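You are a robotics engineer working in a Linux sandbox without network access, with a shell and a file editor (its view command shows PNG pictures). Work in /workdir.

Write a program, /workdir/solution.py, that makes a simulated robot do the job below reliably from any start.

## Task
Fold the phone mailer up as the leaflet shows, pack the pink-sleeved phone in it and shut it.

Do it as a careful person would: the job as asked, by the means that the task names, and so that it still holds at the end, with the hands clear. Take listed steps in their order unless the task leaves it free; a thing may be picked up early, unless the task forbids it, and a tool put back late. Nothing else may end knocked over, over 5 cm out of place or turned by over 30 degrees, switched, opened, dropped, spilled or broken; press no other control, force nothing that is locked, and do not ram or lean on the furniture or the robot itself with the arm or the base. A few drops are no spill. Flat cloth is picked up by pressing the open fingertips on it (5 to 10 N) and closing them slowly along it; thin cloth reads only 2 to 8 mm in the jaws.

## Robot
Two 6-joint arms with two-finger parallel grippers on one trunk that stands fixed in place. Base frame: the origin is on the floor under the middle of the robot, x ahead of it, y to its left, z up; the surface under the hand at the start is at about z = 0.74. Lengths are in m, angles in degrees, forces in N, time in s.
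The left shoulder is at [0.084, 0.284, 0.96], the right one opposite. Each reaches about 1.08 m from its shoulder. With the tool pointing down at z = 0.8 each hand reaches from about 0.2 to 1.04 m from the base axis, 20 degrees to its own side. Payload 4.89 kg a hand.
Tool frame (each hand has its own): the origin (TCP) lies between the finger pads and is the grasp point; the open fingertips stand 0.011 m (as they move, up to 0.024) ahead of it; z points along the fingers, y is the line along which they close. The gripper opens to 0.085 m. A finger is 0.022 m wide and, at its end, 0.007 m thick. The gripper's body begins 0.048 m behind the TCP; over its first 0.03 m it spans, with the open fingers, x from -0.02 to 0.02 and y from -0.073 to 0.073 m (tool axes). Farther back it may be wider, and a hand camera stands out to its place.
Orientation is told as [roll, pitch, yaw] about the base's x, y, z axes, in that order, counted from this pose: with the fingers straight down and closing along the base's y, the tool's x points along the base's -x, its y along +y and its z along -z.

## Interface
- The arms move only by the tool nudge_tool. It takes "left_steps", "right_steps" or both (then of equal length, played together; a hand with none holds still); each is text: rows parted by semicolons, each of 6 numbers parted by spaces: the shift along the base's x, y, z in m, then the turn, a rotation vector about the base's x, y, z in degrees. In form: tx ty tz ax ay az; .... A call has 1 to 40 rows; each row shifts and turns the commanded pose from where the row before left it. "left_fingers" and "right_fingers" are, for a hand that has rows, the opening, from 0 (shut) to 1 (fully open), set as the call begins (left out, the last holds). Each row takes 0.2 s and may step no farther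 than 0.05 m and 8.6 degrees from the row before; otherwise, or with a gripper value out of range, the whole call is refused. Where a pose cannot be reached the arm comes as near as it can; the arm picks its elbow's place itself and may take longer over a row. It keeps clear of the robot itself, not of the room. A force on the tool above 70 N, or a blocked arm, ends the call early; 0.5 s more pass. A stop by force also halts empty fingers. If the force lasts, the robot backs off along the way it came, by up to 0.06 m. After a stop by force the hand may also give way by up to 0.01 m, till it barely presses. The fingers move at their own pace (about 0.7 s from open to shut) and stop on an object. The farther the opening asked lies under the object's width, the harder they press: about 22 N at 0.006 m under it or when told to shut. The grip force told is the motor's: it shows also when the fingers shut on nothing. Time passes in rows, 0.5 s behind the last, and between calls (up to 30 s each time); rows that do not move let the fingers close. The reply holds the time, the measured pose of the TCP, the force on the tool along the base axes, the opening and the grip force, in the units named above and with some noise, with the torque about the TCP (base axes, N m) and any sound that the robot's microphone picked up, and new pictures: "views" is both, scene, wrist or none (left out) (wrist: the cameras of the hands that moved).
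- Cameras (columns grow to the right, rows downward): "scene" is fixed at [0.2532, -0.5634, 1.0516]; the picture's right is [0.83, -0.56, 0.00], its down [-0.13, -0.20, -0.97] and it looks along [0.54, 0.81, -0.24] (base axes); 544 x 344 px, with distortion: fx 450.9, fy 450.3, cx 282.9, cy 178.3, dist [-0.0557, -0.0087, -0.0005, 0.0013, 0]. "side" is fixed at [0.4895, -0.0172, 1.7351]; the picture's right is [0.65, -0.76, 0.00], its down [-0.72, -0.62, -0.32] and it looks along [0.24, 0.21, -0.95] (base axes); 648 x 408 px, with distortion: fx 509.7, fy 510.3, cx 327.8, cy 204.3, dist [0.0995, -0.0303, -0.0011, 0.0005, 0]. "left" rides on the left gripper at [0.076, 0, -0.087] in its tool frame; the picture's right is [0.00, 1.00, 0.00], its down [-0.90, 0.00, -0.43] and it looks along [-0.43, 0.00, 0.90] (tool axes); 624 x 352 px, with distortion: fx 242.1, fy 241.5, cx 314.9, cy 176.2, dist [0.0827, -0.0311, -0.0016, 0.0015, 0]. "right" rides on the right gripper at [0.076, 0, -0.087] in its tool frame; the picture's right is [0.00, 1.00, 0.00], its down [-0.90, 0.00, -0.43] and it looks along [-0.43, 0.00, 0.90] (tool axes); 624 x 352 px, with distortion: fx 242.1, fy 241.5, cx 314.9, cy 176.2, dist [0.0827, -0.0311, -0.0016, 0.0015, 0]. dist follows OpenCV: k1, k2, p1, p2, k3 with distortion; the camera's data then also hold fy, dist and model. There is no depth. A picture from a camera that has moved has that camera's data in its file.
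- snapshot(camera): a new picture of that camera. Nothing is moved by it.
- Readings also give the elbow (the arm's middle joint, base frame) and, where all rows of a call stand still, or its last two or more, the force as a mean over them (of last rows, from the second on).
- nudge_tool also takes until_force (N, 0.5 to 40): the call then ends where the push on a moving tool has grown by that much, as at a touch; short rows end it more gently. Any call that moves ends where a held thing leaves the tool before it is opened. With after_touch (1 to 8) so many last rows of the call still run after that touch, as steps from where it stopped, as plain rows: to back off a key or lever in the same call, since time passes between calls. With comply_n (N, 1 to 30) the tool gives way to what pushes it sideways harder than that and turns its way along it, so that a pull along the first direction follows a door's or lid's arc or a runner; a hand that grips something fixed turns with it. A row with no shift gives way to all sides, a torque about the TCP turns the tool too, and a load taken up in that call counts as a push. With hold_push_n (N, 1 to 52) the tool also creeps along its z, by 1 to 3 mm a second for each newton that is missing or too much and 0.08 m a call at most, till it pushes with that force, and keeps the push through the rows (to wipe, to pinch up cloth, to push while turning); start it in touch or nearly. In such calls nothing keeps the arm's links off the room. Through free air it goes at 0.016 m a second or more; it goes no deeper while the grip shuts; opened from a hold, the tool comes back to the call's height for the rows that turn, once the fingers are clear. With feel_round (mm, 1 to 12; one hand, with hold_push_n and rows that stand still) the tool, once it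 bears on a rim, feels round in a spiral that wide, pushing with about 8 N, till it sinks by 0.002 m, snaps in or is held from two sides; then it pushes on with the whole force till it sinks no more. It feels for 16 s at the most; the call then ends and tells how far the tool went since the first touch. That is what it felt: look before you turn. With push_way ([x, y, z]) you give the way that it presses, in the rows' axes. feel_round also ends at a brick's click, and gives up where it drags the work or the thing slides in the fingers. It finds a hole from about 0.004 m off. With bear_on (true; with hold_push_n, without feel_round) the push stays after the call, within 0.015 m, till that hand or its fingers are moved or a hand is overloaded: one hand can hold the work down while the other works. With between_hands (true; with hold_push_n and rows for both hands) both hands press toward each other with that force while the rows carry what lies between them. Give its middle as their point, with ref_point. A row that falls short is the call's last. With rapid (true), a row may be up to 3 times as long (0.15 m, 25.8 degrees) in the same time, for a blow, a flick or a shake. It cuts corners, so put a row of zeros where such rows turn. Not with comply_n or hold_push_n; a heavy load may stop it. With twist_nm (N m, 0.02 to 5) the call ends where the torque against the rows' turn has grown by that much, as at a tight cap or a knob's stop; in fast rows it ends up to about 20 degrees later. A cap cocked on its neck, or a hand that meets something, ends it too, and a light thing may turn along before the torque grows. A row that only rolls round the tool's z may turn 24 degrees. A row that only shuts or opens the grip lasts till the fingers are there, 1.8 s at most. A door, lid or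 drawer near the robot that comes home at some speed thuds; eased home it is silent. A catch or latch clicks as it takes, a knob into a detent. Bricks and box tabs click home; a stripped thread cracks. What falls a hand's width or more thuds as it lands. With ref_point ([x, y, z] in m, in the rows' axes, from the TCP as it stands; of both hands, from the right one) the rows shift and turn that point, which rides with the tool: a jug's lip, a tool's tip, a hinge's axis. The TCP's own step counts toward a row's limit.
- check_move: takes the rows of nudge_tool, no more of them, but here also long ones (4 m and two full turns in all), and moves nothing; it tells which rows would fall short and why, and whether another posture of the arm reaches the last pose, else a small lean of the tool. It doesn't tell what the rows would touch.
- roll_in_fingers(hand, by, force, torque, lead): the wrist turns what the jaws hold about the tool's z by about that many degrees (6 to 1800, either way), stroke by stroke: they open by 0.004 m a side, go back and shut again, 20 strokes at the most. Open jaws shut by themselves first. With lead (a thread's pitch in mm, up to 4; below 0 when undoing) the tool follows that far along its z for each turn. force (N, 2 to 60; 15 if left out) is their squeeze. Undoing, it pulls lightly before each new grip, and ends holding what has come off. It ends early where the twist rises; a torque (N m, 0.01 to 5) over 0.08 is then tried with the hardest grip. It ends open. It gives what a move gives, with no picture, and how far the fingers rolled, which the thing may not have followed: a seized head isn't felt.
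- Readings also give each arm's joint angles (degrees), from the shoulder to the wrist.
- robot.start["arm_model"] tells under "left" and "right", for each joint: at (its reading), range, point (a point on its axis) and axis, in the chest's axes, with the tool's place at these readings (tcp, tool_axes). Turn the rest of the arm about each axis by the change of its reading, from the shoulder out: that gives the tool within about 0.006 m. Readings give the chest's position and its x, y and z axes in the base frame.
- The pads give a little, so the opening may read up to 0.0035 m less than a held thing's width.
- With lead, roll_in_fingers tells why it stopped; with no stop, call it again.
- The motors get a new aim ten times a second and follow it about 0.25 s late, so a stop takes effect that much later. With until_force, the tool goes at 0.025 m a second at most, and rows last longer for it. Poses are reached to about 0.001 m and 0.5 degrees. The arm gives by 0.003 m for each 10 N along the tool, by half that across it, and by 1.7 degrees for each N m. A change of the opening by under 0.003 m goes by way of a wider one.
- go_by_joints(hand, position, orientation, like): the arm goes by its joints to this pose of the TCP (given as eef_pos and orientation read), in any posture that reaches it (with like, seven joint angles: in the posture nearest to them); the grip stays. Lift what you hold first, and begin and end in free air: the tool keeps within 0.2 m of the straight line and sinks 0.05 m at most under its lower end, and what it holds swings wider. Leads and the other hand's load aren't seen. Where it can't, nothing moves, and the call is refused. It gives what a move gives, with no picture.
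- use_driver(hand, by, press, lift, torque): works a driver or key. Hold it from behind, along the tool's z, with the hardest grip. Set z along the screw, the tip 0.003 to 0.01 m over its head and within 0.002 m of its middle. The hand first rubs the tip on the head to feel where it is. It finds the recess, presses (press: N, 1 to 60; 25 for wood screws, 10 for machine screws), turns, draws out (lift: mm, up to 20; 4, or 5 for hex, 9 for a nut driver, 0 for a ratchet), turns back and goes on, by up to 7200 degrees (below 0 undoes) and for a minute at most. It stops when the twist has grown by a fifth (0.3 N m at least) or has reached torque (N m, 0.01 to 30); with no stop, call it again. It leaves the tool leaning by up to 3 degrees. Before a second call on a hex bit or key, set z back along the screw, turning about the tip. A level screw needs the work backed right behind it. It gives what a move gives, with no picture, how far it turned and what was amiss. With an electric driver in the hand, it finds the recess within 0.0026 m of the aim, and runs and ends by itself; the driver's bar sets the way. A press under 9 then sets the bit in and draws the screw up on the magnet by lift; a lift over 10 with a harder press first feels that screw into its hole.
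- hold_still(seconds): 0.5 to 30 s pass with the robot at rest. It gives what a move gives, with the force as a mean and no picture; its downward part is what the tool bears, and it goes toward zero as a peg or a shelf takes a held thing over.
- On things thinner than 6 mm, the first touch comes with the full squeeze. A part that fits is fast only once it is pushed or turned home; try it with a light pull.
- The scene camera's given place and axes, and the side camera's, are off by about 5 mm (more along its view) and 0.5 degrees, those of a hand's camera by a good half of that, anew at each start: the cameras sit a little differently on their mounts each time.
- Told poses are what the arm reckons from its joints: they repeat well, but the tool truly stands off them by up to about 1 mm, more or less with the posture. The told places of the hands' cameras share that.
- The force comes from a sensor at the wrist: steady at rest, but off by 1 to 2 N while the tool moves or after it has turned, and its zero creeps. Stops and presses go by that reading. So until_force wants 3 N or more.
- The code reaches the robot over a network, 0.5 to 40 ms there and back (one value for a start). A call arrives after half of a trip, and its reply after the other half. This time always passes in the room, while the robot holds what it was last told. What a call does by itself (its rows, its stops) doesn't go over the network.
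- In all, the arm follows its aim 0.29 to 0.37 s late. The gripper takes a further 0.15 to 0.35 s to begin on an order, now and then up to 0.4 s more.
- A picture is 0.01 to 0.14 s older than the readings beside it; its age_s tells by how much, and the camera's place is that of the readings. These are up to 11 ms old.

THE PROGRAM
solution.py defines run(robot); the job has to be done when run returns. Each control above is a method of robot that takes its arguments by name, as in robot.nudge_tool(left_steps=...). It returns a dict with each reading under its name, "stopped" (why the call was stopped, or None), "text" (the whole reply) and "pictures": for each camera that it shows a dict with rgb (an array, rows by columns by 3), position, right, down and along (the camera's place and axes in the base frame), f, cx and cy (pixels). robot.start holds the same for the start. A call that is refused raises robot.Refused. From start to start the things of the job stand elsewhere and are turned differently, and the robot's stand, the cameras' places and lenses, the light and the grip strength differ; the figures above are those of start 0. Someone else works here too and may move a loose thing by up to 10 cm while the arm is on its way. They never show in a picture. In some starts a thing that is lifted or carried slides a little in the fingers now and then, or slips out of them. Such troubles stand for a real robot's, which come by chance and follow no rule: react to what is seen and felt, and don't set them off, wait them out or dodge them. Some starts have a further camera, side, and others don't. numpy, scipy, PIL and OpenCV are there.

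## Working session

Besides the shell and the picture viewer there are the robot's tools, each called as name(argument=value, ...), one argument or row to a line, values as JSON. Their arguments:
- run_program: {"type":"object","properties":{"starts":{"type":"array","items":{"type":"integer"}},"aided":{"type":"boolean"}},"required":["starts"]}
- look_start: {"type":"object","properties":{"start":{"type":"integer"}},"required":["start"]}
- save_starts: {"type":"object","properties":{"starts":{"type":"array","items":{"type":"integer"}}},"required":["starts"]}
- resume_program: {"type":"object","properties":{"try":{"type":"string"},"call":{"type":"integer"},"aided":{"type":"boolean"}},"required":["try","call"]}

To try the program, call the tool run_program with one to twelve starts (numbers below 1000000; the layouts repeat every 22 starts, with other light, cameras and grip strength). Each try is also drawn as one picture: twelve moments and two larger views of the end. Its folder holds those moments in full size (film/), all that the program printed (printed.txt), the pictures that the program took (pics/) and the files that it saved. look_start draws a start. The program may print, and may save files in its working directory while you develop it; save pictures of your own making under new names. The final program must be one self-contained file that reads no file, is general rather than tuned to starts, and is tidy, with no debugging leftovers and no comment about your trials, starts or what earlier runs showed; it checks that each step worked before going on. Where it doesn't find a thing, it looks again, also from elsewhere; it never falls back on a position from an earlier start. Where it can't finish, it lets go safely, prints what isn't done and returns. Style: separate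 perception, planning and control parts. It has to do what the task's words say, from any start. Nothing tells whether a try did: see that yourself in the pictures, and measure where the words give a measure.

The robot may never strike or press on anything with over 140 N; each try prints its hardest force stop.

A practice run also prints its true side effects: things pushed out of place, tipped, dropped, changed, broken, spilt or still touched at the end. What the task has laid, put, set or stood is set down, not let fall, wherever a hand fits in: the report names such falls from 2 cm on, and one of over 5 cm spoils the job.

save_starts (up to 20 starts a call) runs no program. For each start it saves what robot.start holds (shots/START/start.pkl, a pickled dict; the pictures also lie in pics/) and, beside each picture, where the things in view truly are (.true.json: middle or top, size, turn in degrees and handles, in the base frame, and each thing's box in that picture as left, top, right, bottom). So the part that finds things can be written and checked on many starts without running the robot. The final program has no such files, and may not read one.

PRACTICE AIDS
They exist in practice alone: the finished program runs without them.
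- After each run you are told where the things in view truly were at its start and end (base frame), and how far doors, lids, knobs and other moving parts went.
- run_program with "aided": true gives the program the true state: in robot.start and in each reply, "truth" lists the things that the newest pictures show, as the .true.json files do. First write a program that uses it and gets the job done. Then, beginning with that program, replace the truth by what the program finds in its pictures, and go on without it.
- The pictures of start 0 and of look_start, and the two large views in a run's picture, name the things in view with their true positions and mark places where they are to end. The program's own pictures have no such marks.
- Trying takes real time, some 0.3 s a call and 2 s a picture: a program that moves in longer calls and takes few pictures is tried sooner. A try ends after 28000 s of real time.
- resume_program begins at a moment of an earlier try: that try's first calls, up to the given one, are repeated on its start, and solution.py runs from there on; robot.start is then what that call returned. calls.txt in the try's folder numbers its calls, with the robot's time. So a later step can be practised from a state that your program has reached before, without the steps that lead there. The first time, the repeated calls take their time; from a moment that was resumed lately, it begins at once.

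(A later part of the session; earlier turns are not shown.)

View /workdir/tmp/a.png

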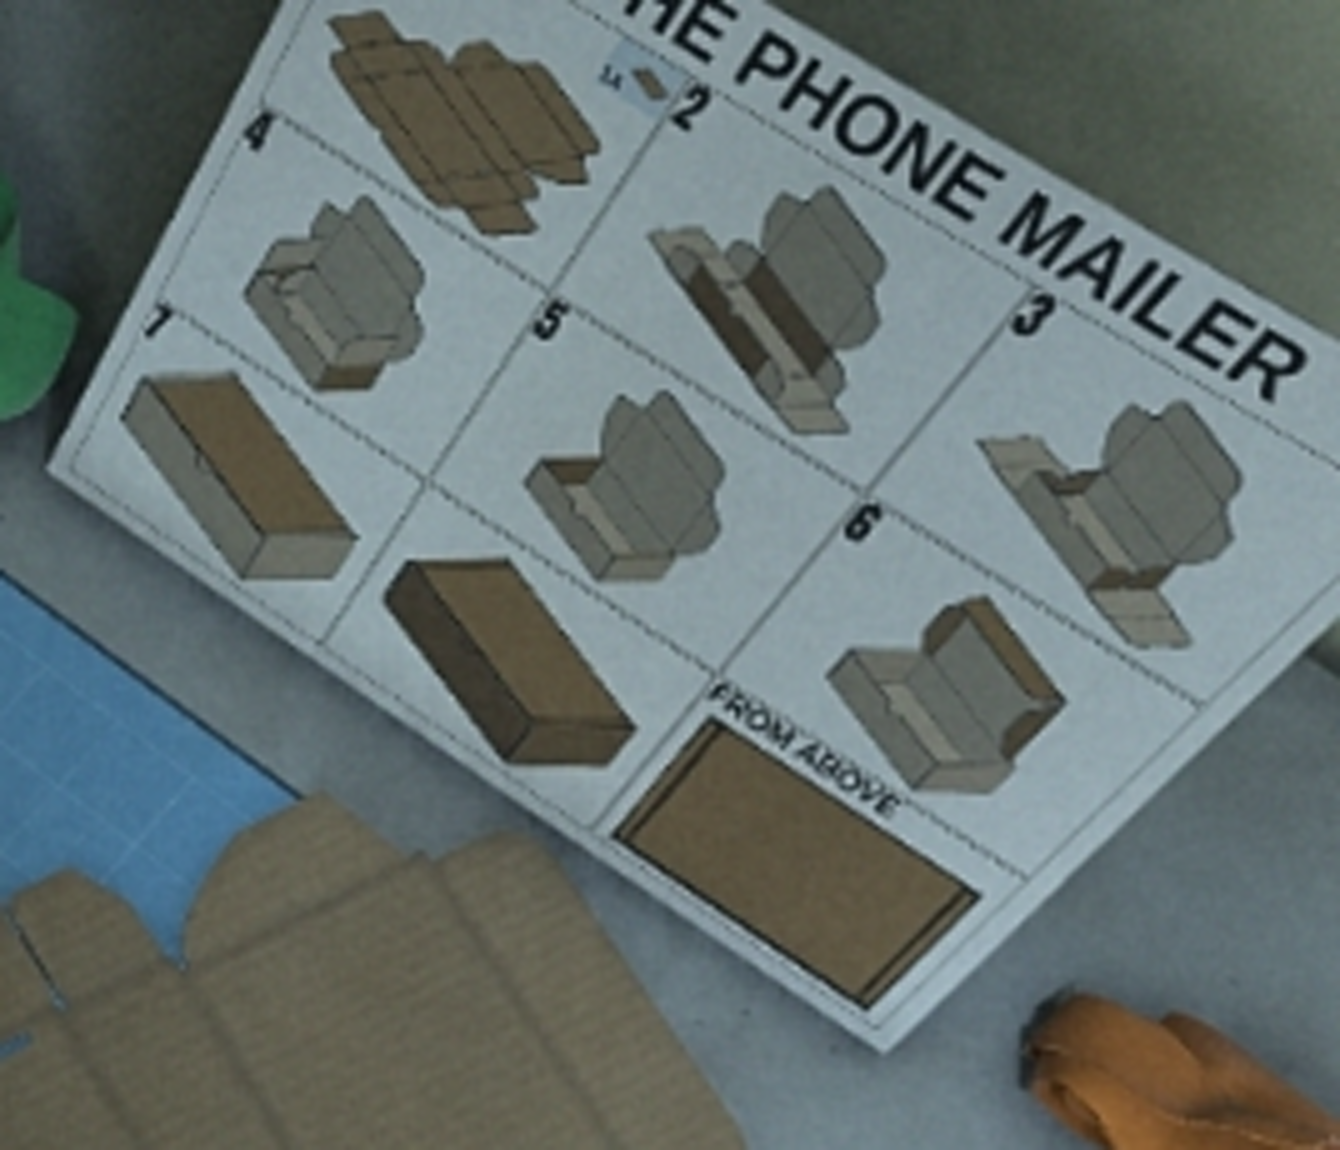

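View /workdir/tmp/b.png

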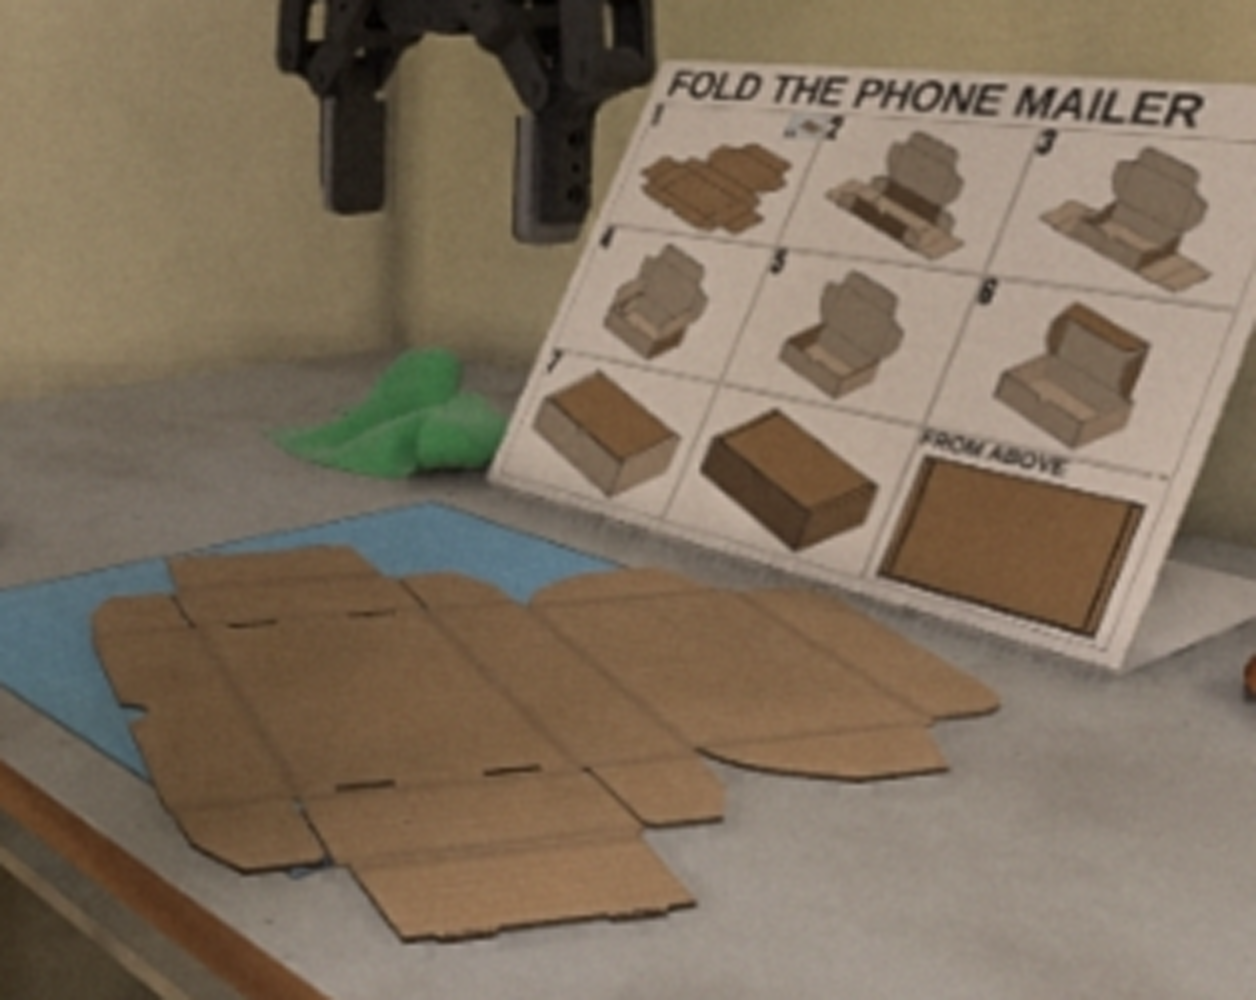

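View /workdir/tmp/c.png

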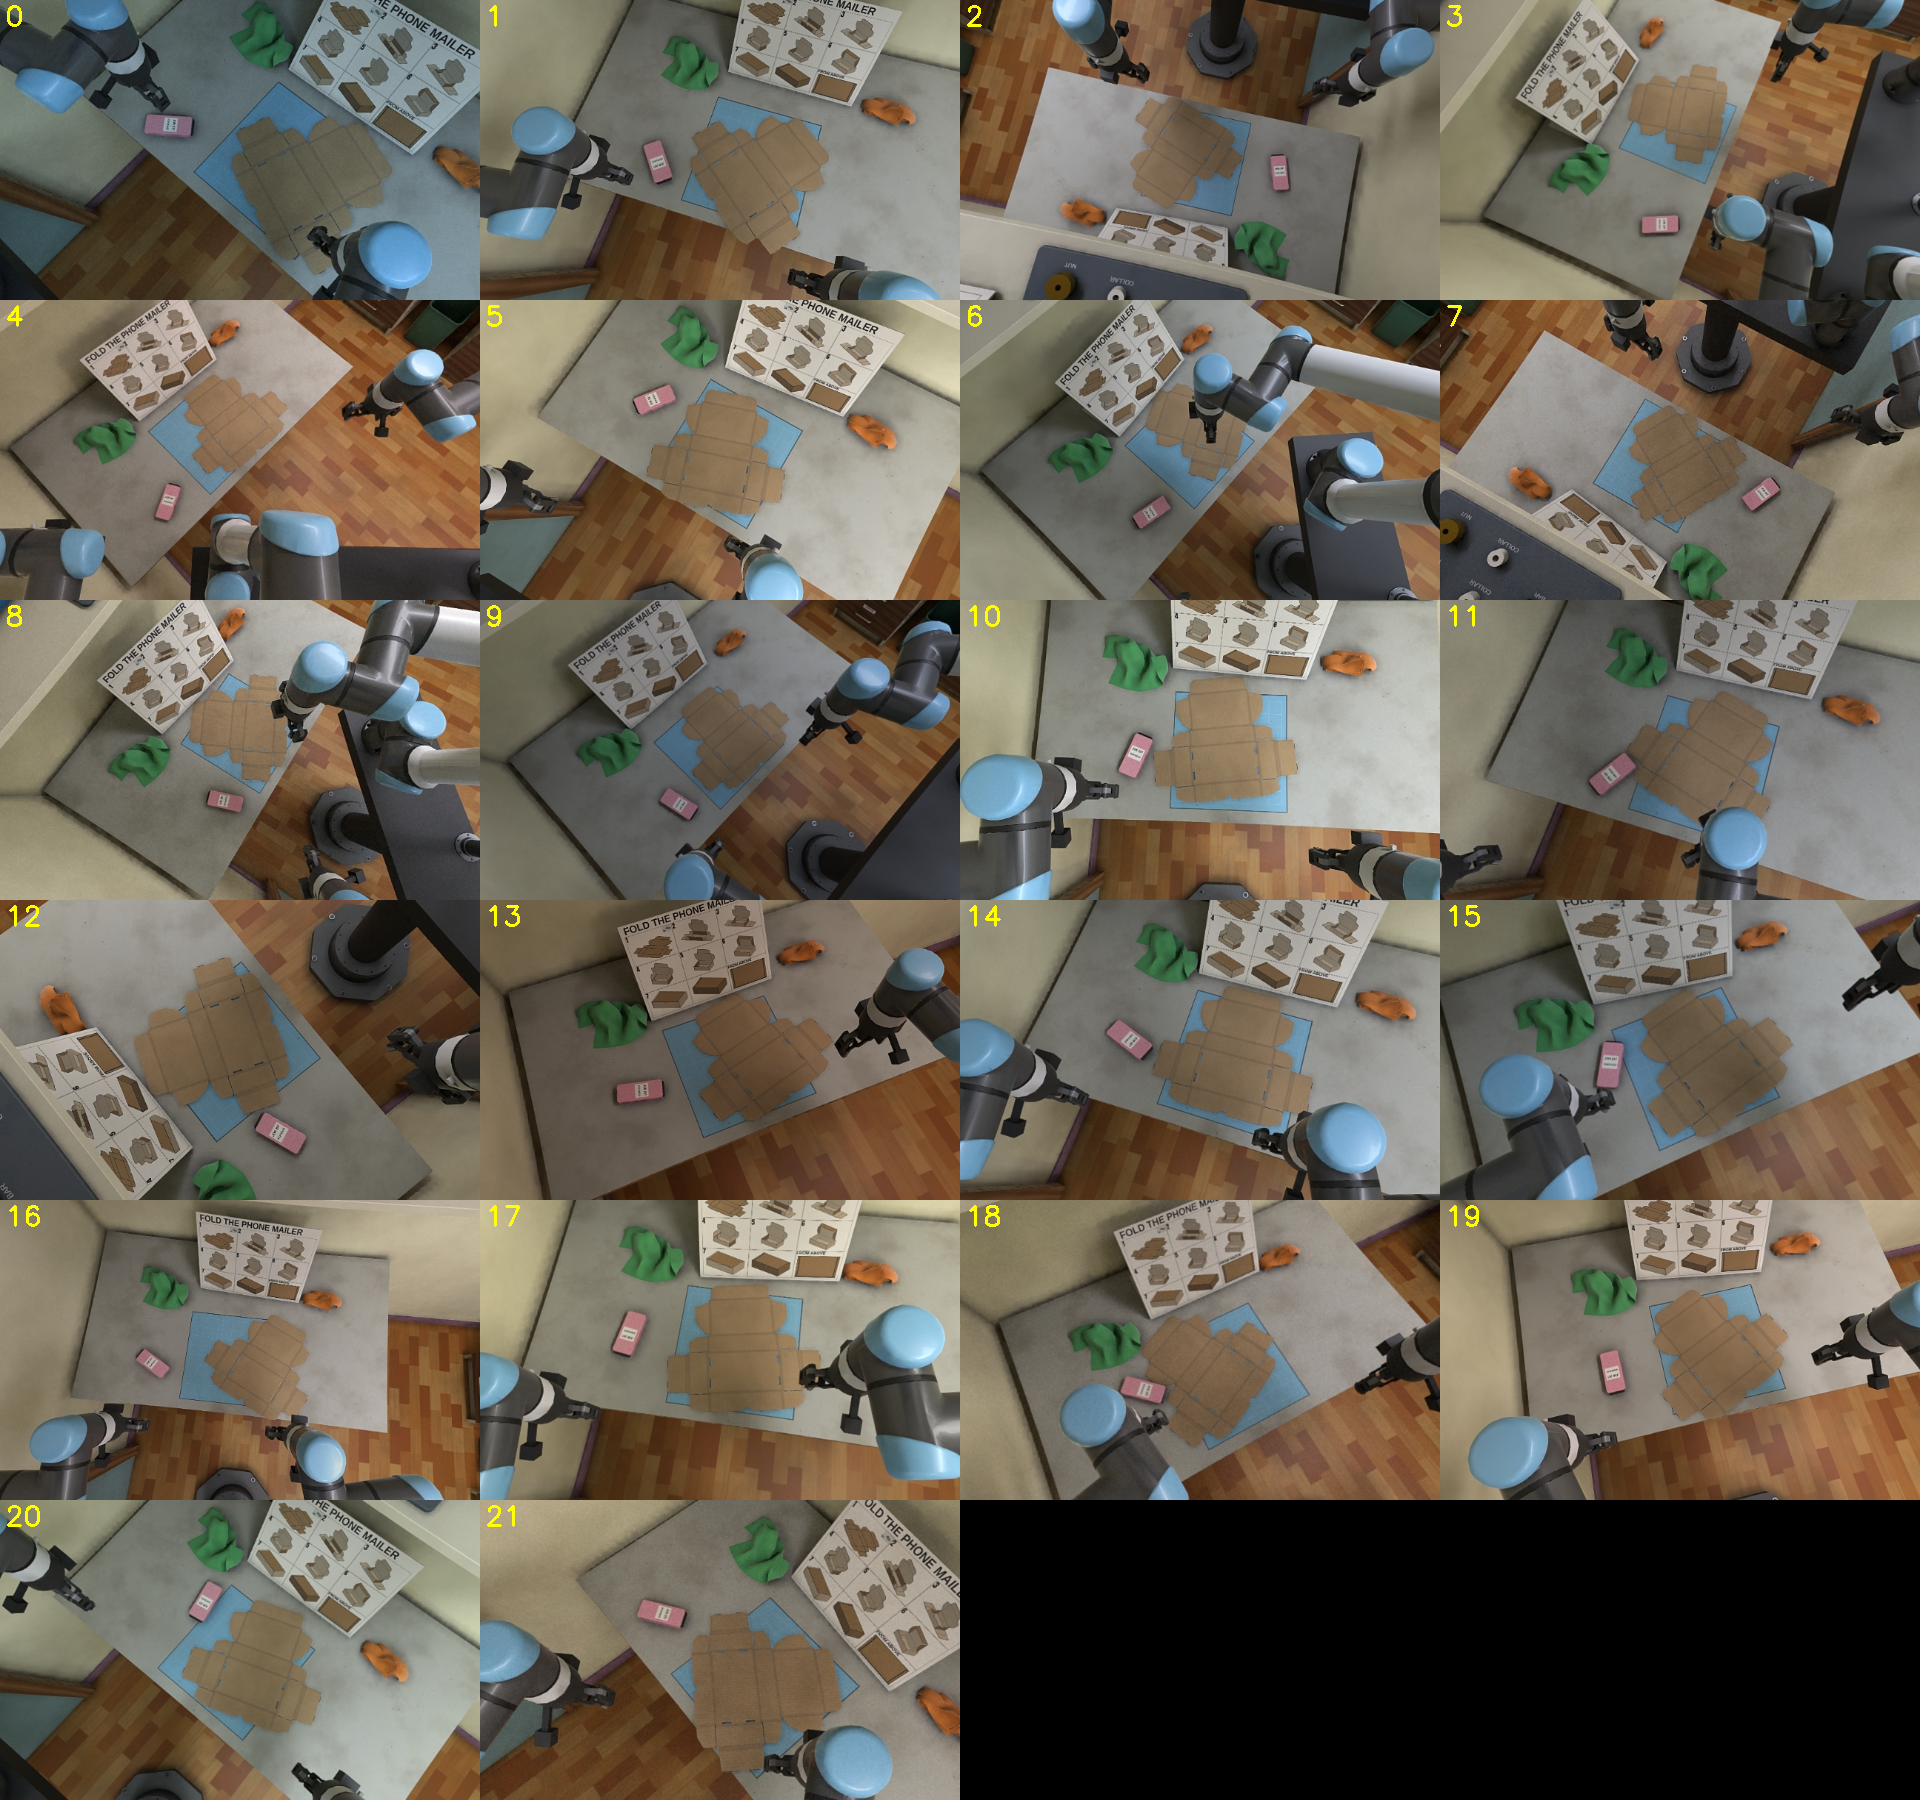

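```bash
cd /workdir; cat > tmp/t.py <<'E'
import json,glob,pickle,numpy as np
allp={}
for s in range(22):
    T={}
    for f in glob.glob(f'shots/{s}/pics/*.true.json'):
        for t in json.load(open(f))['things']: T[t['name']]=t
    d=pickle.load(open(f'shots/{s}/start.pkl','rb'))
    m=T['phone mailer']; p=T['pink-sleeved phone']
    print(s,m['centre'],m['size'],m['yaw'],'| ph',p['centre'],p['size'],p['yaw'],'|',d['left_eef_pos'],d['right_eef_pos'],d['left_orientation'],d['right_orientation'],[n for n in T if 'mailer' not in n and 'phone' not in n])
    y=np.radians(m['yaw']); R=np.array([[np.cos(y),-np.sin(y),0],[np.sin(y),np.cos(y),0],[0,0,1]])
    for n,t in T.items():
        if 'mailer' in n:
            for k in ['centre','pivot','handles','top']:
                if k in t: allp.setdefault((n,k),[]).append(R.T@(np.ravel(t[k])-m['centre']))
            if 'axis' in t: allp.setdefault((n,'axis'),[]).append(R.T@np.array(t['axis'])/1000)
            if 'shut_open' in t: allp.setdefault((n,'so'),[]).append(np.array(t['shut_open']+[0])/1000)
for k in sorted(allp): 
    a=np.array(allp[k])*1000; print(k,len(a),a.mean(0).round(1),a.std(0).round(1))
E
python3 tmp/t.py; python3 -c "
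import pickle
for s in range(22):
    d=pickle.load(open(f'shots/{s}/start.pkl','rb'))
    print(s,d['chest position'],d['chest axes'][0],{c:(p['position'].round(2).tolist(),p['f']) for c,p in d['pictures'].items() if c in('scene','side')}, d['pictures']['left']['f'])
"
```

```text
0 [0.734, 0.03, 0.741] [0.206, 0.118, 0.003] -112.0 | ph [0.656, 0.398, 0.75] [0.056, 0.134, 0.021] -143.0 | [0.6335, 0.3854, 0.9933] [0.6274, -0.1348, 0.9882] [0.0, 0.0, -0.1] [0.0, 0.0, -0.1] []
1 [0.759, 0.046, 0.741] [0.206, 0.118, 0.003] -129.0 | ph [0.74, 0.314, 0.75] [0.056, 0.134, 0.021] 128.0 | [0.6274, 0.3516, 0.981] [0.539, -0.1533, 1.0698] [0.0, -0.1, 0.0] [0.1, 0.0, -0.1] []
2 [0.763, -0.014, 0.741] [0.206, 0.118, 0.003] -110.0 | ph [0.815, 0.348, 0.75] [0.056, 0.134, 0.021] 106.0 | [0.5764, 0.3899, 0.9733] [0.6652, -0.2034, 1.0245] [0.2, -0.1, -0.6] [0.0, 0.0, 0.0] []
3 [0.745, -0.055, 0.741] [0.206, 0.118, 0.003] -77.0 | ph [0.694, 0.408, 0.75] [0.056, 0.134, 0.021] 115.0 | [0.5278, 0.3334, 0.9779] [0.5311, -0.1813, 0.9982] [0.0, 0.0, -0.1] [0.0, 0.1, -0.2] []
4 [0.607, 0.386, 0.741] [0.206, 0.118, 0.003] -50.0 | ph [0.325, 0.658, 0.75] [0.056, 0.134, 0.021] -106.0 | [0.2051, 0.7819, 1.0723] [0.5603, 0.0111, 1.0101] [0.0, 0.0, 0.0] [0.0, 0.0, 0.0] []
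5 [0.752, 0.131, 0.741] [0.206, 0.118, 0.003] -71.0 | ph [0.857, 0.428, 0.75] [0.056, 0.134, 0.021] 55.0 | [0.4928, 0.4295, 1.0398] [0.6165, -0.0585, 1.0232] [0.0, -0.1, -0.1] [0.0, 0.1, -0.1] []
6 [0.436, -0.632, 0.741] [0.206, 0.118, 0.003] -109.0 | ph [0.694, -0.31, 0.75] [0.056, 0.134, 0.021] -59.0 | [0.5592, -0.0386, 1.0321] [0.4748, -0.545, 1.0187] [0.0, 0.0, 0.0] [0.0, 0.0, 0.0] []
7 [0.778, 0.25, 0.741] [0.206, 0.118, 0.003] 151.0 | ph [0.699, 0.498, 0.75] [0.056, 0.134, 0.021] 66.0 | [0.4639, 0.557, 1.0161] [0.5589, -0.0405, 1.0599] [0.0, 0.0, -0.1] [0.1, 0.0, -0.1] []
8 [0.479, -0.571, 0.741] [0.206, 0.118, 0.003] -108.0 | ph [0.674, -0.317, 0.75] [0.056, 0.134, 0.021] -116.0 | [0.4666, -0.085, 0.9809] [0.4424, -0.492, 1.0804] [0.0, -0.1, 0.0] [0.0, -0.1, 0.0] []
9 [0.719, 0.025, 0.741] [0.206, 0.118, 0.003] -92.0 | ph [0.719, 0.349, 0.75] [0.056, 0.134, 0.021] 103.0 | [0.5331, 0.3952, 0.9868] [0.5538, -0.0876, 0.9804] [0.0, 0.0, 0.0] [-0.1, 0.0, -0.1] []
10 [0.745, 0.048, 0.741] [0.206, 0.118, 0.003] -83.0 | ph [0.76, 0.317, 0.75] [0.056, 0.134, 0.021] -111.0 | [0.6427, 0.3472, 1.0587] [0.5371, -0.1601, 1.0611] [0.0, 0.0, 0.0] [0.0, 0.0, -0.1] []
11 [0.566, -0.563, 0.741] [0.206, 0.118, 0.003] -151.0 | ph [0.682, -0.351, 0.75] [0.056, 0.134, 0.021] 13.0 | [0.5574, -0.0595, 1.0253] [0.3772, -0.4932, 1.0327] [0.1, 0.0, 0.0] [0.0, 0.0, 0.0] []
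12 [0.742, 0.014, 0.741] [0.206, 0.118, 0.003] -109.0 | ph [0.818, 0.293, 0.75] [0.056, 0.134, 0.021] -158.0 | [0.555, 0.2882, 1.0779] [0.6192, -0.247, 1.0626] [0.0, 0.0, 0.0] [0.0, 0.0, 0.0] []
13 [0.731, -0.047, 0.741] [0.206, 0.118, 0.003] -76.0 | ph [0.792, 0.327, 0.75] [0.056, 0.134, 0.021] 166.0 | [0.2871, 0.541, 0.9954] [0.6048, -0.1925, 1.0064] [-0.1, 0.0, -0.1] [0.0, 0.0, -0.1] []
14 [0.738, 0.037, 0.741] [0.206, 0.118, 0.003] -88.0 | ph [0.75, 0.34, 0.75] [0.056, 0.134, 0.021] 159.0 | [0.5262, 0.3598, 0.9898] [0.5506, -0.1016, 1.0157] [0.0, 0.0, 0.0] [0.2, 0.1, 0.0] []
15 [0.722, -0.026, 0.741] [0.206, 0.118, 0.003] -77.0 | ph [0.868, 0.244, 0.75] [0.056, 0.134, 0.021] -118.0 | [0.7064, 0.3132, 0.9903] [0.6889, -0.2871, 1.0586] [0.0, 0.0, 0.0] [0.0, 0.0, -0.1] []
16 [0.765, -0.033, 0.741] [0.206, 0.118, 0.003] -116.0 | ph [0.781, 0.383, 0.75] [0.056, 0.134, 0.021] -30.0 | [0.5849, 0.3312, 0.9944] [0.6052, -0.1322, 1.0177] [0.0, 0.0, -0.1] [0.0, 0.1, -0.1] []
17 [0.719, 0.006, 0.741] [0.206, 0.118, 0.003] -80.0 | ph [0.782, 0.346, 0.75] [0.056, 0.134, 0.021] 81.0 | [0.5207, 0.3546, 0.9788] [0.6267, -0.162, 1.047] [0.0, 0.0, -0.1] [0.0, 0.0, 0.0] []
18 [0.766, 0.121, 0.741] [0.206, 0.118, 0.003] -65.0 | ph [0.847, 0.35, 0.75] [0.056, 0.134, 0.021] 137.0 | [0.6757, 0.3934, 1.0363] [0.5474, -0.1162, 1.0388] [0.0, 0.0, -0.1] [0.1, 0.3, -0.3] []
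19 [0.716, 0.064, 0.741] [0.206, 0.118, 0.003] -65.0 | ph [0.769, 0.411, 0.75] [0.056, 0.134, 0.021] 91.0 | [0.5503, 0.4434, 1.0453] [0.6234, -0.1406, 0.9886] [0.0, 0.0, 0.0] [0.0, 0.0, 0.0] []
20 [0.75, 0.047, 0.741] [0.206, 0.118, 0.003] -71.0 | ph [0.863, 0.332, 0.75] [0.056, 0.134, 0.021] 100.0 | [0.6357, 0.4817, 1.0398] [0.653, -0.2088, 1.011] [0.0, 0.0, 0.0] [0.0, 0.0, -0.1] []
21 [0.767, -0.242, 0.741] [0.206, 0.118, 0.003] -170.0 | ph [0.956, -0.02, 0.75] [0.056, 0.134, 0.021] 170.0 | [0.645, 0.0502, 1.0043] [0.5568, -0.3736, 0.999] [0.0, 0.0, 0.0] [0.0, 0.0, 0.0] []
('phone mailer', 'centre') 22 [0. 0. 0.] [0. 0. 0.]
('phone mailer back wall', 'axis') 19 [1. 0. 0.] [0. 0. 0.]
('phone mailer back wall', 'centre') 19 [-0.2 85.7  0. ] [0.5 0.4 0. ]
('phone mailer back wall', 'pivot') 19 [-0.2 59.   0. ] [0.5 0.4 0. ]
('phone mailer back wall', 'so') 19 [90.  0.  0.] [0. 0. 0.]
('phone mailer front wall', 'axis') 21 [-1. -0.  0.] [0. 0. 0.]
('phone mailer front wall', 'centre') 21 [ -0.  -85.4   0. ] [0.7 0.4 0. ]
('phone mailer front wall', 'pivot') 21 [ -0.1 -59.    0. ] [0.5 0.4 0. ]
('phone mailer front wall', 'so') 21 [90.  0.  0.] [0. 0. 0.]
('phone mailer inside', 'top') 22 [-0.1  3.9  2. ] [0.3 0.4 0. ]
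('phone mailer left back ear', 'axis') 15 [-0.  1.  0.] [0. 0. 0.]
('phone mailer left back ear', 'centre') 15 [-126.1   84.1    0. ] [0.5 0.7 0. ]
('phone mailer left back ear', 'handles') 15 [-147.3   79.9    0. ] [0.4 0.9 0. ]
('phone mailer left back ear', 'pivot') 15 [-100.1   86.2    0. ] [0.4 0.7 0. ]
('phone mailer left back ear', 'so') 15 [90.  0.  0.] [0. 0. 0.]
('phone mailer left front ear', 'axis') 20 [-0.  1.  0.] [0. 0. 0.]
('phone mailer left front ear', 'centre') 20 [-125.9  -84.4    0. ] [0.7 0.7 0. ]
('phone mailer left front ear', 'handles') 20 [-146.9  -80.3    0. ] [0.7 0.9 0. ]
('phone mailer left front ear', 'pivot') 20 [-100.   -86.2    0. ] [0.6 0.7 0. ]
('phone mailer left front ear', 'so') 20 [90.  0.  0.] [0. 0. 0.]
('phone mailer left inner wall', 'axis') 18 [-0.  1.  0.] [0. 0. 0.]
('phone mailer left inner wall', 'centre') 18 [-1.893e+02 -1.000e-01  0.000e+00] [0.4 0.9 0. ]
('phone mailer left inner wall', 'handles') 18 [-2.074e+02 -2.000e-01  0.000e+00] [0.3 1.  0. ]
('phone mailer left inner wall', 'pivot') 18 [-163.1   -0.2    0. ] [0.3 0.8 0. ]
('phone mailer left inner wall', 'so') 18 [90.  0.  0.] [0. 0. 0.]
('phone mailer left lid wing', 'axis') 7 [-0.  1.  0.] [0. 0. 0.]
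('phone mailer left lid wing', 'centre') 7 [-111.9  170.8    0. ] [0.5 0.6 0. ]
('phone mailer left lid wing', 'handles') 7 [-128.5  183.6    0. ] [0.9 0.7 0. ]
('phone mailer left lid wing', 'pivot') 7 [-92.5 167.4   0. ] [0.9 0.6 0. ]
('phone mailer left lid wing', 'so') 7 [90.  0.  0.] [0. 0. 0.]
('phone mailer left outer wall', 'axis') 19 [-0.  1.  0.] [0. 0. 0.]
('phone mailer left outer wall', 'centre') 19 [-130.1   -0.2    0. ] [0.3 0.8 0. ]
('phone mailer left outer wall', 'pivot') 19 [-1.034e+02 -1.000e-01  0.000e+00] [0.4 0.5 0. ]
('phone mailer left outer wall', 'so') 19 [90.  0.  0.] [0. 0. 0.]
('phone mailer left wall top', 'axis') 19 [-0.  1.  0.] [0. 0. 0.]
('phone mailer left wall top', 'centre') 19 [-159.9   -0.2    0. ] [0.4 0.9 0. ]
('phone mailer left wall top', 'pivot') 19 [-156.4   -0.     0. ] [0.4 0.8 0. ]
('phone mailer left wall top', 'so') 19 [90.  0.  0.] [0. 0. 0.]
('phone mailer lid', 'axis') 8 [1. 0. 0.] [0. 0. 0.]
('phone mailer lid', 'centre') 8 [ -0.6 169.4   0. ] [0.6 0.4 0. ]
('phone mailer lid', 'pivot') 8 [ -0.3 111.8   0. ] [0.5 0.5 0. ]
('phone mailer lid', 'so') 8 [90.  0.  0.] [0. 0. 0.]
('phone mailer right back ear', 'axis') 19 [ 0. -1.  0.] [0. 0. 0.]
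('phone mailer right back ear', 'centre') 19 [125.8  84.1   0. ] [0.4 0.6 0. ]
('phone mailer right back ear', 'handles') 19 [146.7  80.2   0. ] [0.6 0.7 0. ]
('phone mailer right back ear', 'pivot') 19 [99.7 86.2  0. ] [0.6 0.7 0. ]
('phone mailer right back ear', 'so') 19 [90.  0.  0.] [0. 0. 0.]
('phone mailer right front ear', 'axis') 22 [ 0. -1.  0.] [0. 0. 0.]
('phone mailer right front ear', 'centre') 22 [125.7 -84.    0. ] [0.8 0.7 0. ]
('phone mailer right front ear', 'handles') 22 [146.8 -80.2   0. ] [0.6 0.9 0. ]
('phone mailer right front ear', 'pivot') 22 [ 99.9 -86.3   0. ] [0.4 0.7 0. ]
('phone mailer right front ear', 'so') 22 [90.  0.  0.] [0. 0. 0.]
('phone mailer right inner wall', 'axis') 20 [ 0. -1.  0.] [0. 0. 0.]
('phone mailer right inner wall', 'centre') 20 [1.891e+02 1.000e-01 0.000e+00] [0.3 1.  0. ]
('phone mailer right inner wall', 'handles') 20 [2.072e+02 1.000e-01 0.000e+00] [0.3 1.2 0. ]
('phone mailer right inner wall', 'pivot') 20 [1.629e+02 1.000e-01 0.000e+00] [0.3 0.9 0. ]
('phone mailer right inner wall', 'so') 20 [90.  0.  0.] [0. 0. 0.]
('phone mailer right lid wing', 'axis') 12 [-0. -1.  0.] [0. 0. 0.]
('phone mailer right lid wing', 'centre') 12 [111.4 170.9   0. ] [0.7 0.6 0. ]
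('phone mailer right lid wing', 'handles') 12 [128.2 183.8   0. ] [0.8 0.6 0. ]
('phone mailer right lid wing', 'pivot') 12 [ 92.  167.7   0. ] [0.8 0.5 0. ]
('phone mailer right lid wing', 'so') 12 [90.  0.  0.] [0. 0. 0.]
('phone mailer right outer wall', 'axis') 22 [ 0. -1.  0.] [0. 0. 0.]
('phone mailer right outer wall', 'centre') 22 [129.9   0.    0. ] [0.4 0.8 0. ]
('phone mailer right outer wall', 'pivot') 22 [103.1   0.    0. ] [0.4 0.6 0. ]
('phone mailer right outer wall', 'so') 22 [90.  0.  0.] [0. 0. 0.]
('phone mailer right wall top', 'axis') 22 [ 0. -1.  0.] [0. 0. 0.]
('phone mailer right wall top', 'centre') 22 [159.7  -0.    0. ] [0.4 0.9 0. ]
('phone mailer right wall top', 'pivot') 22 [1.561e+02 1.000e-01 0.000e+00] [0.4 0.8 0. ]
('phone mailer right wall top', 'so') 22 [90.  0.  0.] [0. 0. 0.]
('phone mailer tuck flap', 'axis') 2 [1. 0. 0.] [0. 0. 0.]
('phone mailer tuck flap', 'centre') 2 [1.000e-01 2.496e+02 0.000e+00] [1.3 0.1 0. ]
('phone mailer tuck flap', 'handles') 2 [2.000e-01 2.649e+02 0.000e+00] [0.8 0.1 0. ]
('phone mailer tuck flap', 'pivot') 2 [2.00e-01 2.27e+02 0.00e+00] [1.3 0.2 0. ]
('phone mailer tuck flap', 'so') 2 [90.  0.  0.] [0. 0. 0.]
0 [0.0001, 0.0, 0.9602] [1.0, -0.0004, 0.0] {'scene': ([0.25, -0.56, 1.05], 450.9), 'side': ([0.49, -0.02, 1.74], 509.7)} 242.1
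1 [0.0, 0.0001, 0.9599] [1.0, -0.0004, 0.0] {'scene': ([0.52, -0.65, 1.26], 455.7), 'side': ([0.53, 0.03, 1.73], 444.5)} 242.1
2 [0.0002, 0.0, 0.96] [1.0, -0.0004, 0.0] {'scene': ([0.46, -0.62, 1.22], 450.8), 'side': ([0.89, 0.07, 1.76], 354.2)} 242.1
3 [0.0001, 0.0, 0.96] [1.0, -0.0004, 0.0] {'scene': ([0.07, -0.85, 1.13], 455.7), 'side': ([0.61, 0.39, 1.74], 357.5)} 242.1
4 [-0.0001, 0.0, 0.96] [1.0, 0.0, 0.0] {'scene': ([0.51, -0.43, 1.1], 455.7), 'side': ([0.24, 0.38, 1.83], 376.5)} 242.1
5 [0.0, 0.0001, 0.96] [1.0, -0.0004, 0.0] {'scene': ([0.37, -0.54, 1.07], 455.7), 'side': ([0.67, 0.06, 1.78], 438.1)} 242.1
6 [0.0001, -0.0, 0.9599] [1.0, 0.0, 0.0] {'scene': ([-0.24, -0.78, 1.25], 427.9), 'side': ([0.5, -0.26, 1.8], 376.4)} 242.1
7 [0.0001, -0.0001, 0.9602] [1.0, -0.0004, 0.0] {'scene': ([0.56, -0.56, 1.16], 426.9), 'side': ([0.82, 0.25, 1.79], 388.6)} 242.1
8 [-0.0001, -0.0001, 0.9601] [1.0, 0.0, 0.0] {'scene': ([-0.21, -0.74, 1.21], 443.1), 'side': ([0.6, -0.32, 1.74], 350.0)} 242.1
9 [-0.0001, -0.0001, 0.9599] [1.0, -0.0004, 0.0] {'scene': ([0.44, -0.57, 1.2], 455.7), 'side': ([0.55, 0.31, 1.72], 354.8)} 242.1
10 [0.0001, 0.0001, 0.96] [1.0, -0.0004, 0.0] {'scene': ([0.31, -0.96, 1.1], 455.7), 'side': ([0.63, 0.11, 1.73], 437.2)} 242.1
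11 [0.0001, -0.0002, 0.96] [1.0, 0.0, 0.0] {'scene': ([-0.59, -0.71, 1.24], 455.7), 'side': ([0.38, -0.42, 1.79], 500.2)} 242.1
12 [-0.0001, 0.0002, 0.9599] [1.0, -0.0004, 0.0] {'scene': ([0.65, -0.74, 1.08], 455.7), 'side': ([0.8, 0.12, 1.74], 488.6)} 242.1
13 [0.0001, 0.0002, 0.9599] [1.0, -0.0004, 0.0] {'scene': ([0.28, -1.04, 1.28], 455.7), 'side': ([0.34, 0.25, 1.83], 532.5)} 242.1
14 [0.0002, 0.0001, 0.9601] [1.0, -0.0004, 0.0] {'scene': ([0.46, -0.65, 1.06], 455.7), 'side': ([0.46, 0.04, 1.71], 489.0)} 242.1
15 [-0.0002, -0.0001, 0.9601] [1.0, -0.0004, 0.0] {'scene': ([-0.15, -0.59, 1.34], 455.7), 'side': ([0.54, 0.17, 1.69], 475.5)} 242.1
16 [-0.0001, 0.0001, 0.9599] [1.0, -0.0004, 0.0] {'scene': ([0.33, -0.89, 1.39], 455.7), 'side': ([0.69, 0.01, 1.76], 338.9)} 242.1
17 [0.0, -0.0, 0.9598] [1.0, -0.0004, 0.0] {'scene': ([0.35, -0.66, 1.04], 455.7), 'side': ([0.45, 0.02, 1.73], 487.7)} 242.1
18 [0.0001, 0.0001, 0.96] [1.0, -0.0004, 0.0] {'scene': ([0.63, -0.68, 1.07], 455.7), 'side': ([0.55, 0.31, 1.72], 438.6)} 242.1
19 [0.0001, 0.0004, 0.9599] [1.0, -0.0004, 0.0] {'scene': ([0.21, -0.46, 1.07], 442.1), 'side': ([0.5, 0.25, 1.71], 431.1)} 242.1
20 [-0.0001, 0.0001, 0.96] [1.0, -0.0004, 0.0] {'scene': ([0.44, -0.6, 1.14], 455.7), 'side': ([0.67, 0.02, 1.74], 425.7)} 242.1
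21 [-0.0001, 0.0002, 0.96] [1.0, 0.0, 0.0] {'scene': ([-0.01, -0.12, 1.11], 452.9), 'side': ([0.52, -0.23, 1.72], 500.6)} 242.1
```

```bash
cd /workdir; mkdir -p dev; cat > dev/lib.py <<'E'
import numpy as np, cv2, json, time
from scipy.spatial.transform import Rotation as Rot
np.set_printoptions(precision=4, suppress=True, linewidth=200)
R0=np.diag([-1.,1,-1])
Z=np.array([0,0,1.])
def rv(v): return Rot.from_rotvec(np.radians(np.array(v,float))).as_matrix()
def unit(v): v=np.array(v,float); return v/np.linalg.norm(v)
class Bot:
    def __init__(s,robot):
        s.r=robot; s.last=robot.start; s.cmd={}; s.truth={}
        for h in('left','right'): s.cmd[h]=s.pose(h)
        s.note(robot.start)
    def note(s,rep):
        if 'left_eef_pos' in rep: s.last=rep
        tr=rep.get('truth')
        if tr:
            tr=tr['things'] if isinstance(tr,dict) and 'things' in tr else tr
            if isinstance(tr,dict):
                L=[]
                for v in tr.values(): L+= v['things'] if isinstance(v,dict) else v
                tr=L
            s.fresh=set()
            for t in tr: s.truth[t['name']]=t; s.fresh.add(t['name'])
        return rep
    def pose(s,h):
        return np.array(s.last[h+'_eef_pos'],float), Rot.from_euler('xyz',s.last[h+'_orientation'],degrees=True).as_matrix()@R0
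    def force(s,h): return np.array(s.last[h+'_ft_force'])
    def rows(s,start,path,v=0.04,w=8.0):
        p,R=start; out=[]
        for q,Q in path:
            d=q-p; r=np.degrees(Rot.from_matrix(Q@R.T).as_rotvec())
            n=int(max(1,np.ceil(np.linalg.norm(d)/v-1e-6),np.ceil(np.linalg.norm(r)/w-1e-6)))
            out+=[np.r_[d/n,r/n]]*n; p,R=q,Q
        return out
    def go(s,paths,fingers={},v=0.04,w=8.0,tag=None,**kw):
        rows={h:s.rows(s.cmd[h],p,v,w) for h,p in paths.items()}
        n=max(len(r) for r in rows.values())
        for h in rows: rows[h]+= [np.zeros(6)]*(n-len(rows[h]))
        for i in range(0,n,40):
            a={h+'_steps':';'.join(' '.join('%.5f'%x for x in r) for r in rows[h][i:i+40]) for h in rows}
            if i==0:
                for h,f in fingers.items(): a[h+'_fingers']=f
            rep=s.note(s.r.nudge_tool(**a,**kw))
            if rep['stopped']: break
        for h in paths:
            s.cmd[h]=paths[h][-1] if not rep['stopped'] and 'hold_push_n' not in kw else s.pose(h)
        if tag or rep['stopped']:
            for h in paths:
                print(f"[{tag}] t={rep['time_s']} {h} p={s.loc(s.pose(h)[0])*1000} err={(s.pose(h)[0]-paths[h][-1][0])*1000} F={s.Rb.T@s.force(h)} open={rep[h+'_opening']} stop={rep['stopped']}", {k:v for k,v in rep.items() if 'sound' in k})
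        return rep
    def frame(s):
        m=s.truth['phone mailer']; s.Rb=rv([0,0,m['yaw']]); s.ob=np.array([m['centre'][0],m['centre'][1],0.740])
    def W(s,p): return s.ob+s.Rb@(np.array(p,float)/1000)
    def loc(s,p): return (s.Rb.T@(p-s.ob)).round(4)
    def tool(s,tip,zdir,xdir,ahead=0.024):
        z=unit(s.Rb@unit(zdir)); x=s.Rb@unit(xdir); x=unit(x-z*(x@z)); R=np.c_[x,np.cross(z,x),z]
        return s.W(tip)-z*ahead,R
    def angles(s,tag='',cams=('side',)):
        fr=set()
        for c in cams:
            s.note(s.r.snapshot(camera=c)); fr|=s.fresh
        m=s.truth['phone mailer']
        print('  <%s>'%tag,'box',s.loc(np.array(m['centre']))*1000,m['yaw'],m['tilt'],{n[13:]:s.truth[n]['now'] for n in sorted(fr) if 'now' in s.truth[n] and abs(s.truth[n]['now'])>0.6})
E
cat > dev/e1.py <<'E'
def run(robot):
    b=Bot(robot); print(robot.start.keys()); print(type(robot.start['truth']))
    b.frame()
    t=time.time()
    # look at blank and leaflet
    b.go({'left':[b.tool([-300,-100,250],[0,0,-1],[0,-1,0])],'right':[b.tool([0,200,200],[0,0.35,-1],[0,-1,0])]},{'left':0,'right':1},tag='look',views='wrist')
    b.go({'right':[b.tool([0,0,130],[0,-0.47,-1],[0,-1,0])]},tag='look',views='wrist')
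    b.go({'right':[b.tool([100,0,60],[0,-0.47,-1],[0,-1,0])]},tag='look',views='wrist')
    b.go({'right':[b.tool([0,150,130],[0,-0.47,-1],[0,-1,0])]},tag='look',views='wrist')
    print(time.time()-t)
    b.go({'right':[b.tool([260,0,20],[0,0,-1],[0,-1,0])]},{'right':0},tag='pre')
    r=b.go({'right':[b.tool([260,0,-10],[0,0,-1],[0,-1,0])]},until_force=4,tag='touch table')
    print(r['text'])
    p,R=b.pose('right')
    b.go({'right':[(p,R)]*3},tag='still')
    b.go({'right':[(p-Z*0.003,R)]},tag='deeper')
    b.go({'right':[b.cmd['right']]*3},tag='still')
    b.go({'right':[b.cmd['right']]*3},tag='still')
    b.go({'right':[b.tool([260,0,20],[0,0,-1],[0,-1,0])]},tag='up')
    b.go({'right':[b.tool([50,0,20],[0,0,-1],[0,-1,0])]},tag='over')
    b.go({'right':[b.tool([50,0,-10],[0,0,-1],[0,-1,0])]},v=0.002,until_force=4,tag='touch card')
    b.go({'right':[b.tool([50,0,20],[0,0,-1],[0,-1,0])]},tag='up')
    b.go({'right':[b.tool([260,0,20],[0,0,-1],[0,-1,0])]},tag='over')
    b.go({'right':[b.tool([260,0,-10],[0,0,-1],[0,-1,0])]},v=0.002,until_force=4,tag='touch table')
    b.go({'right':[b.tool([260,0,20],[0,0,-1],[0,-1,0])]},tag='up')
    b.angles('end')
    print(time.time()-t)
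E
cat > mk.sh <<'E'
#!/bin/bash
cd /workdir; cat dev/lib.py "$@" > solution.py
E
chmod +x mk.sh; ./mk.sh dev/e1.py
```

```text
(no output)
```

run_program(
  starts=[9],
  aided=true,
)

```text
start 9: the program ran to its end; ended at 27 s after 18 calls; force stops 0; side effects: none; picture: runs/003_start9/film.png
truly, at the start (base frame, m): phone mailer middle [0.719, 0.025, 0.741], turned -92.0 degrees; pink-sleeved phone middle [0.719, 0.349, 0.75], turned 103.0 degrees; phone mailer inside top [0.723, 0.025, 0.743], turned -92.0 degrees; phone mailer right front ear middle [0.63, -0.097, 0.741], turned to -0.0 degrees (shut 90.0, open 0.0); phone mailer front wall middle [0.634, 0.029, 0.741], turned to 0.0 degrees (shut 90.0, open 0.0); phone mailer right outer wall middle [0.714, -0.105, 0.741], turned to -0.0 degrees (shut 90.0, open 0.0); phone mailer right wall top middle [0.712, -0.134, 0.741], turned to 0.0 degrees (shut 90.0, open 0.0); phone mailer right inner wall middle [0.711, -0.164, 0.741], turned to 0.0 degrees (shut 90.0, open 0.0); phone mailer right back ear middle [0.798, -0.104, 0.741], turned to 0.0 degrees (shut 90.0, open 0.0); phone mailer left front ear middle [0.64, 0.155, 0.741], turned to -0.0 degrees (shut 90.0, open 0.0); phone mailer left inner wall middle [0.727, 0.214, 0.741], turned to 0.0 degrees (shut 90.0, open 0.0); phone mailer back wall middle [0.805, 0.022, 0.741], turned to -0.0 degrees (shut 90.0, open 0.0); phone mailer left wall top middle [0.726, 0.185, 0.741], turned to 0.0 degrees (shut 90.0, open 0.0); phone mailer left outer wall middle [0.725, 0.155, 0.741], turned to -0.0 degrees (shut 90.0, open 0.0); phone mailer right lid wing middle [0.885, -0.093, 0.741], turned to 0.0 degrees (shut 90.0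, open 0.0); phone mailer left back ear middle [0.809, 0.147, 0.741], turned to 0.0 degrees (shut 90.0, open 0.0)
truly, at the end (base frame, m): phone mailer middle [0.719, 0.025, 0.741], turned -92.0 degrees; pink-sleeved phone middle [0.719, 0.349, 0.75], turned 103.0 degrees; phone mailer inside top [0.723, 0.025, 0.743], turned -92.0 degrees; phone mailer right inner wall middle [0.711, -0.164, 0.742], turned to -0.0 degrees (shut 90.0, open 0.0); phone mailer right wall top middle [0.712, -0.134, 0.742], turned to -0.0 degrees (shut 90.0, open 0.0); phone mailer right outer wall middle [0.714, -0.105, 0.742], turned to 0.0 degrees (shut 90.0, open 0.0); phone mailer right back ear middle [0.798, -0.104, 0.742], turned to 0.0 degrees (shut 90.0, open 0.0); phone mailer right front ear middle [0.63, -0.097, 0.742], turned to 0.0 degrees (shut 90.0, open 0.0); phone mailer right lid wing middle [0.885, -0.093, 0.741], turned to 0.0 degrees (shut 90.0, open 0.0); phone mailer back wall middle [0.805, 0.022, 0.741], turned to 0.0 degrees (shut 90.0, open 0.0); phone mailer front wall middle [0.634, 0.029, 0.742], turned to 0.0 degrees (shut 90.0, open 0.0); phone mailer left inner wall middle [0.727, 0.214, 0.741], turned to -0.0 degrees (shut 90.0, open 0.0); phone mailer lid middle [0.889, 0.018, 0.741], turned to -0.0 degrees (shut 90.0, open 0.0); phone mailer left wall top middle [0.726, 0.185, 0.741], turned to -0.0 degrees (shut 90.0, open 0.0); phone mailer left front ear middle [0.64, 0.155, 0.742], turned to -0.0 degrees (shut 90.0, open 0.0); phone mailer left outer wall middle [0.725, 0.155, 0.741], turned to 0.0 degrees (shut 90.0, open 0.0)
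truly, parts that move: phone mailer right front ear turns from 90 (shut) to 0 (open) degrees: -0 at the start, -0 to -0 on the way, 0 at the end; phone mailer front wall turns from 90 (shut) to 0 (open) degrees: 0 at the start, 0 to 0 on the way, 0 at the end; phone mailer right outer wall turns from 90 (shut) to 0 (open) degrees: -0 at the start, -0 to -0 on the way, 0 at the end; phone mailer right wall top turns from 90 (shut) to 0 (open) degrees: 0 at the start, 0 to 0 on the way, -0 at the end; phone mailer right inner wall turns from 90 (shut) to 0 (open) degrees: 0 at the start, 0 to 0 on the way, -0 at the end; phone mailer right back ear turns from 90 (shut) to 0 (open) degrees: 0 at the start, 0 to 0 on the way, 0 at the end; phone mailer left front ear turns from 90 (shut) to 0 (open) degrees: -0 at the start, -0 to -0 on the way, -0 at the end; phone mailer left inner wall turns from 90 (shut) to 0 (open) degrees: 0 at the start, 0 to 0 on the way, -0 at the end
_force: [0.1, -0.8, -0.6]
left_wrist_torque: [0.15, 0.0, 0.01]
left_opening: 0.0
left_finger_force: 20.2
left_joint angles: [-4.3, 11.8, 0.0, 96.1, 108.2, 90.1, -6.3]
left_elbow: [0.147, 0.4189, 1.3762]
right_eef_pos: [0.6197, -0.2885, 0.7644]
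right_orientation: [1.7, -1.7, -2.1]
right_ft_force: [-2.7, -0.6, 3.7]
right_wrist_torque: [-0.02, 0.02, -0.03]
right_opening: 0.0
right_finger_force: 15.7
right_joint angles: [-1.0, 31.6, 0.0, 112.9, 146.2, 88.3, 1.1]
right_elbow: [0.2829, -0.417, 1.3221]
right joints allow a turn about the tool's z of: [170.0, -170.0]
chest position: [-0.0, -0.0, 0.96]
chest axes: [[1.0, -0.0001, 0.0], [0.0001, 1.0, -0.0002], [0.0, 0.0002, 1.0]]
stopped in row 1 (right hand): the force on the tool changed by as much as was asked; the commanded pose now lies on the row's line, as far along as the tool got
[still] t=11.7 right p=[316.6 -88.2  24.4] err=[0.1 0.2 0. ] F=[ 0.5939 -2.6809  3.2   ] open=0.0 stop=None {}
[deeper] t=12.5 right p=[316.6 -88.3  24.3] err=[0.  0.2 2.9] F=[ 0.48   -2.2846  9.6   ] open=0.0 stop=None {}
[still] t=13.7 right p=[316.6 -88.3  24.3] err=[0.  0.2 2.9] F=[ 0.1732 -2.0952  9.6   ] open=0.0 stop=None {}
[still] t=14.9 right p=[316.6 -88.3  24.3] err=[0.  0.2 2.9] F=[ 0.1697 -1.9953  9.6   ] open=0.0 stop=None {}
[up] t=16.2 right p=[259.4   1.2  42.9] err=[ 1.1739  0.5416 -1.1   ] F=[ 0.5171 -0.4822  0.    ] open=0.0 stop=None {}
[over] t=18.0 right p=[49.   0.7 42.6] err=[ 0.745   0.9695 -1.4   ] F=[ 0.9239 -0.6682  0.1   ] open=0.0 stop=None {}
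[touch card] t=20.7 right p=[49.3  1.  27.1] err=[ 1.045   0.6695 13.1   ] F=[-0.4102  0.2859  0.7   ] open=0.0 stop=stopped in row 11 (right hand): the force on the tool changed by as much as was asked; the commanded pose now lies on the row's line, as far along as the tool got {}
[up] t=21.5 right p=[50.  -0.3 44.1] err=[-0.255  -0.0305  0.1   ] F=[-0.4927 -0.2173 -0.2   ] open=0.0 stop=None {}
[over] t=23.4 right p=[259.9  -0.2  43.9] err=[-0.2261  0.1416 -0.1   ] F=[-0.1929 -0.2069 -0.5   ] open=0.0 stop=None {}
[touch table] t=26.3 right p=[259.8   0.1  24. ] err=[ 0.0739  0.2416 10.    ] F=[0.3928 0.2138 1.3   ] open=0.0 stop=stopped in row 12 (right hand): the force on the tool changed by as much as was asked; the commanded pose now lies on the row's line, as far along as the tool got {}
[up] t=27.1 right p=[259.9  -0.3  44. ] err=[-0.3261  0.1416  0.    ] F=[0.1894 0.3068 0.3   ] open=0.0 stop=None {}
  <end> box [0. 0. 1.] -92.0 0 {}
34.06328511238098
```

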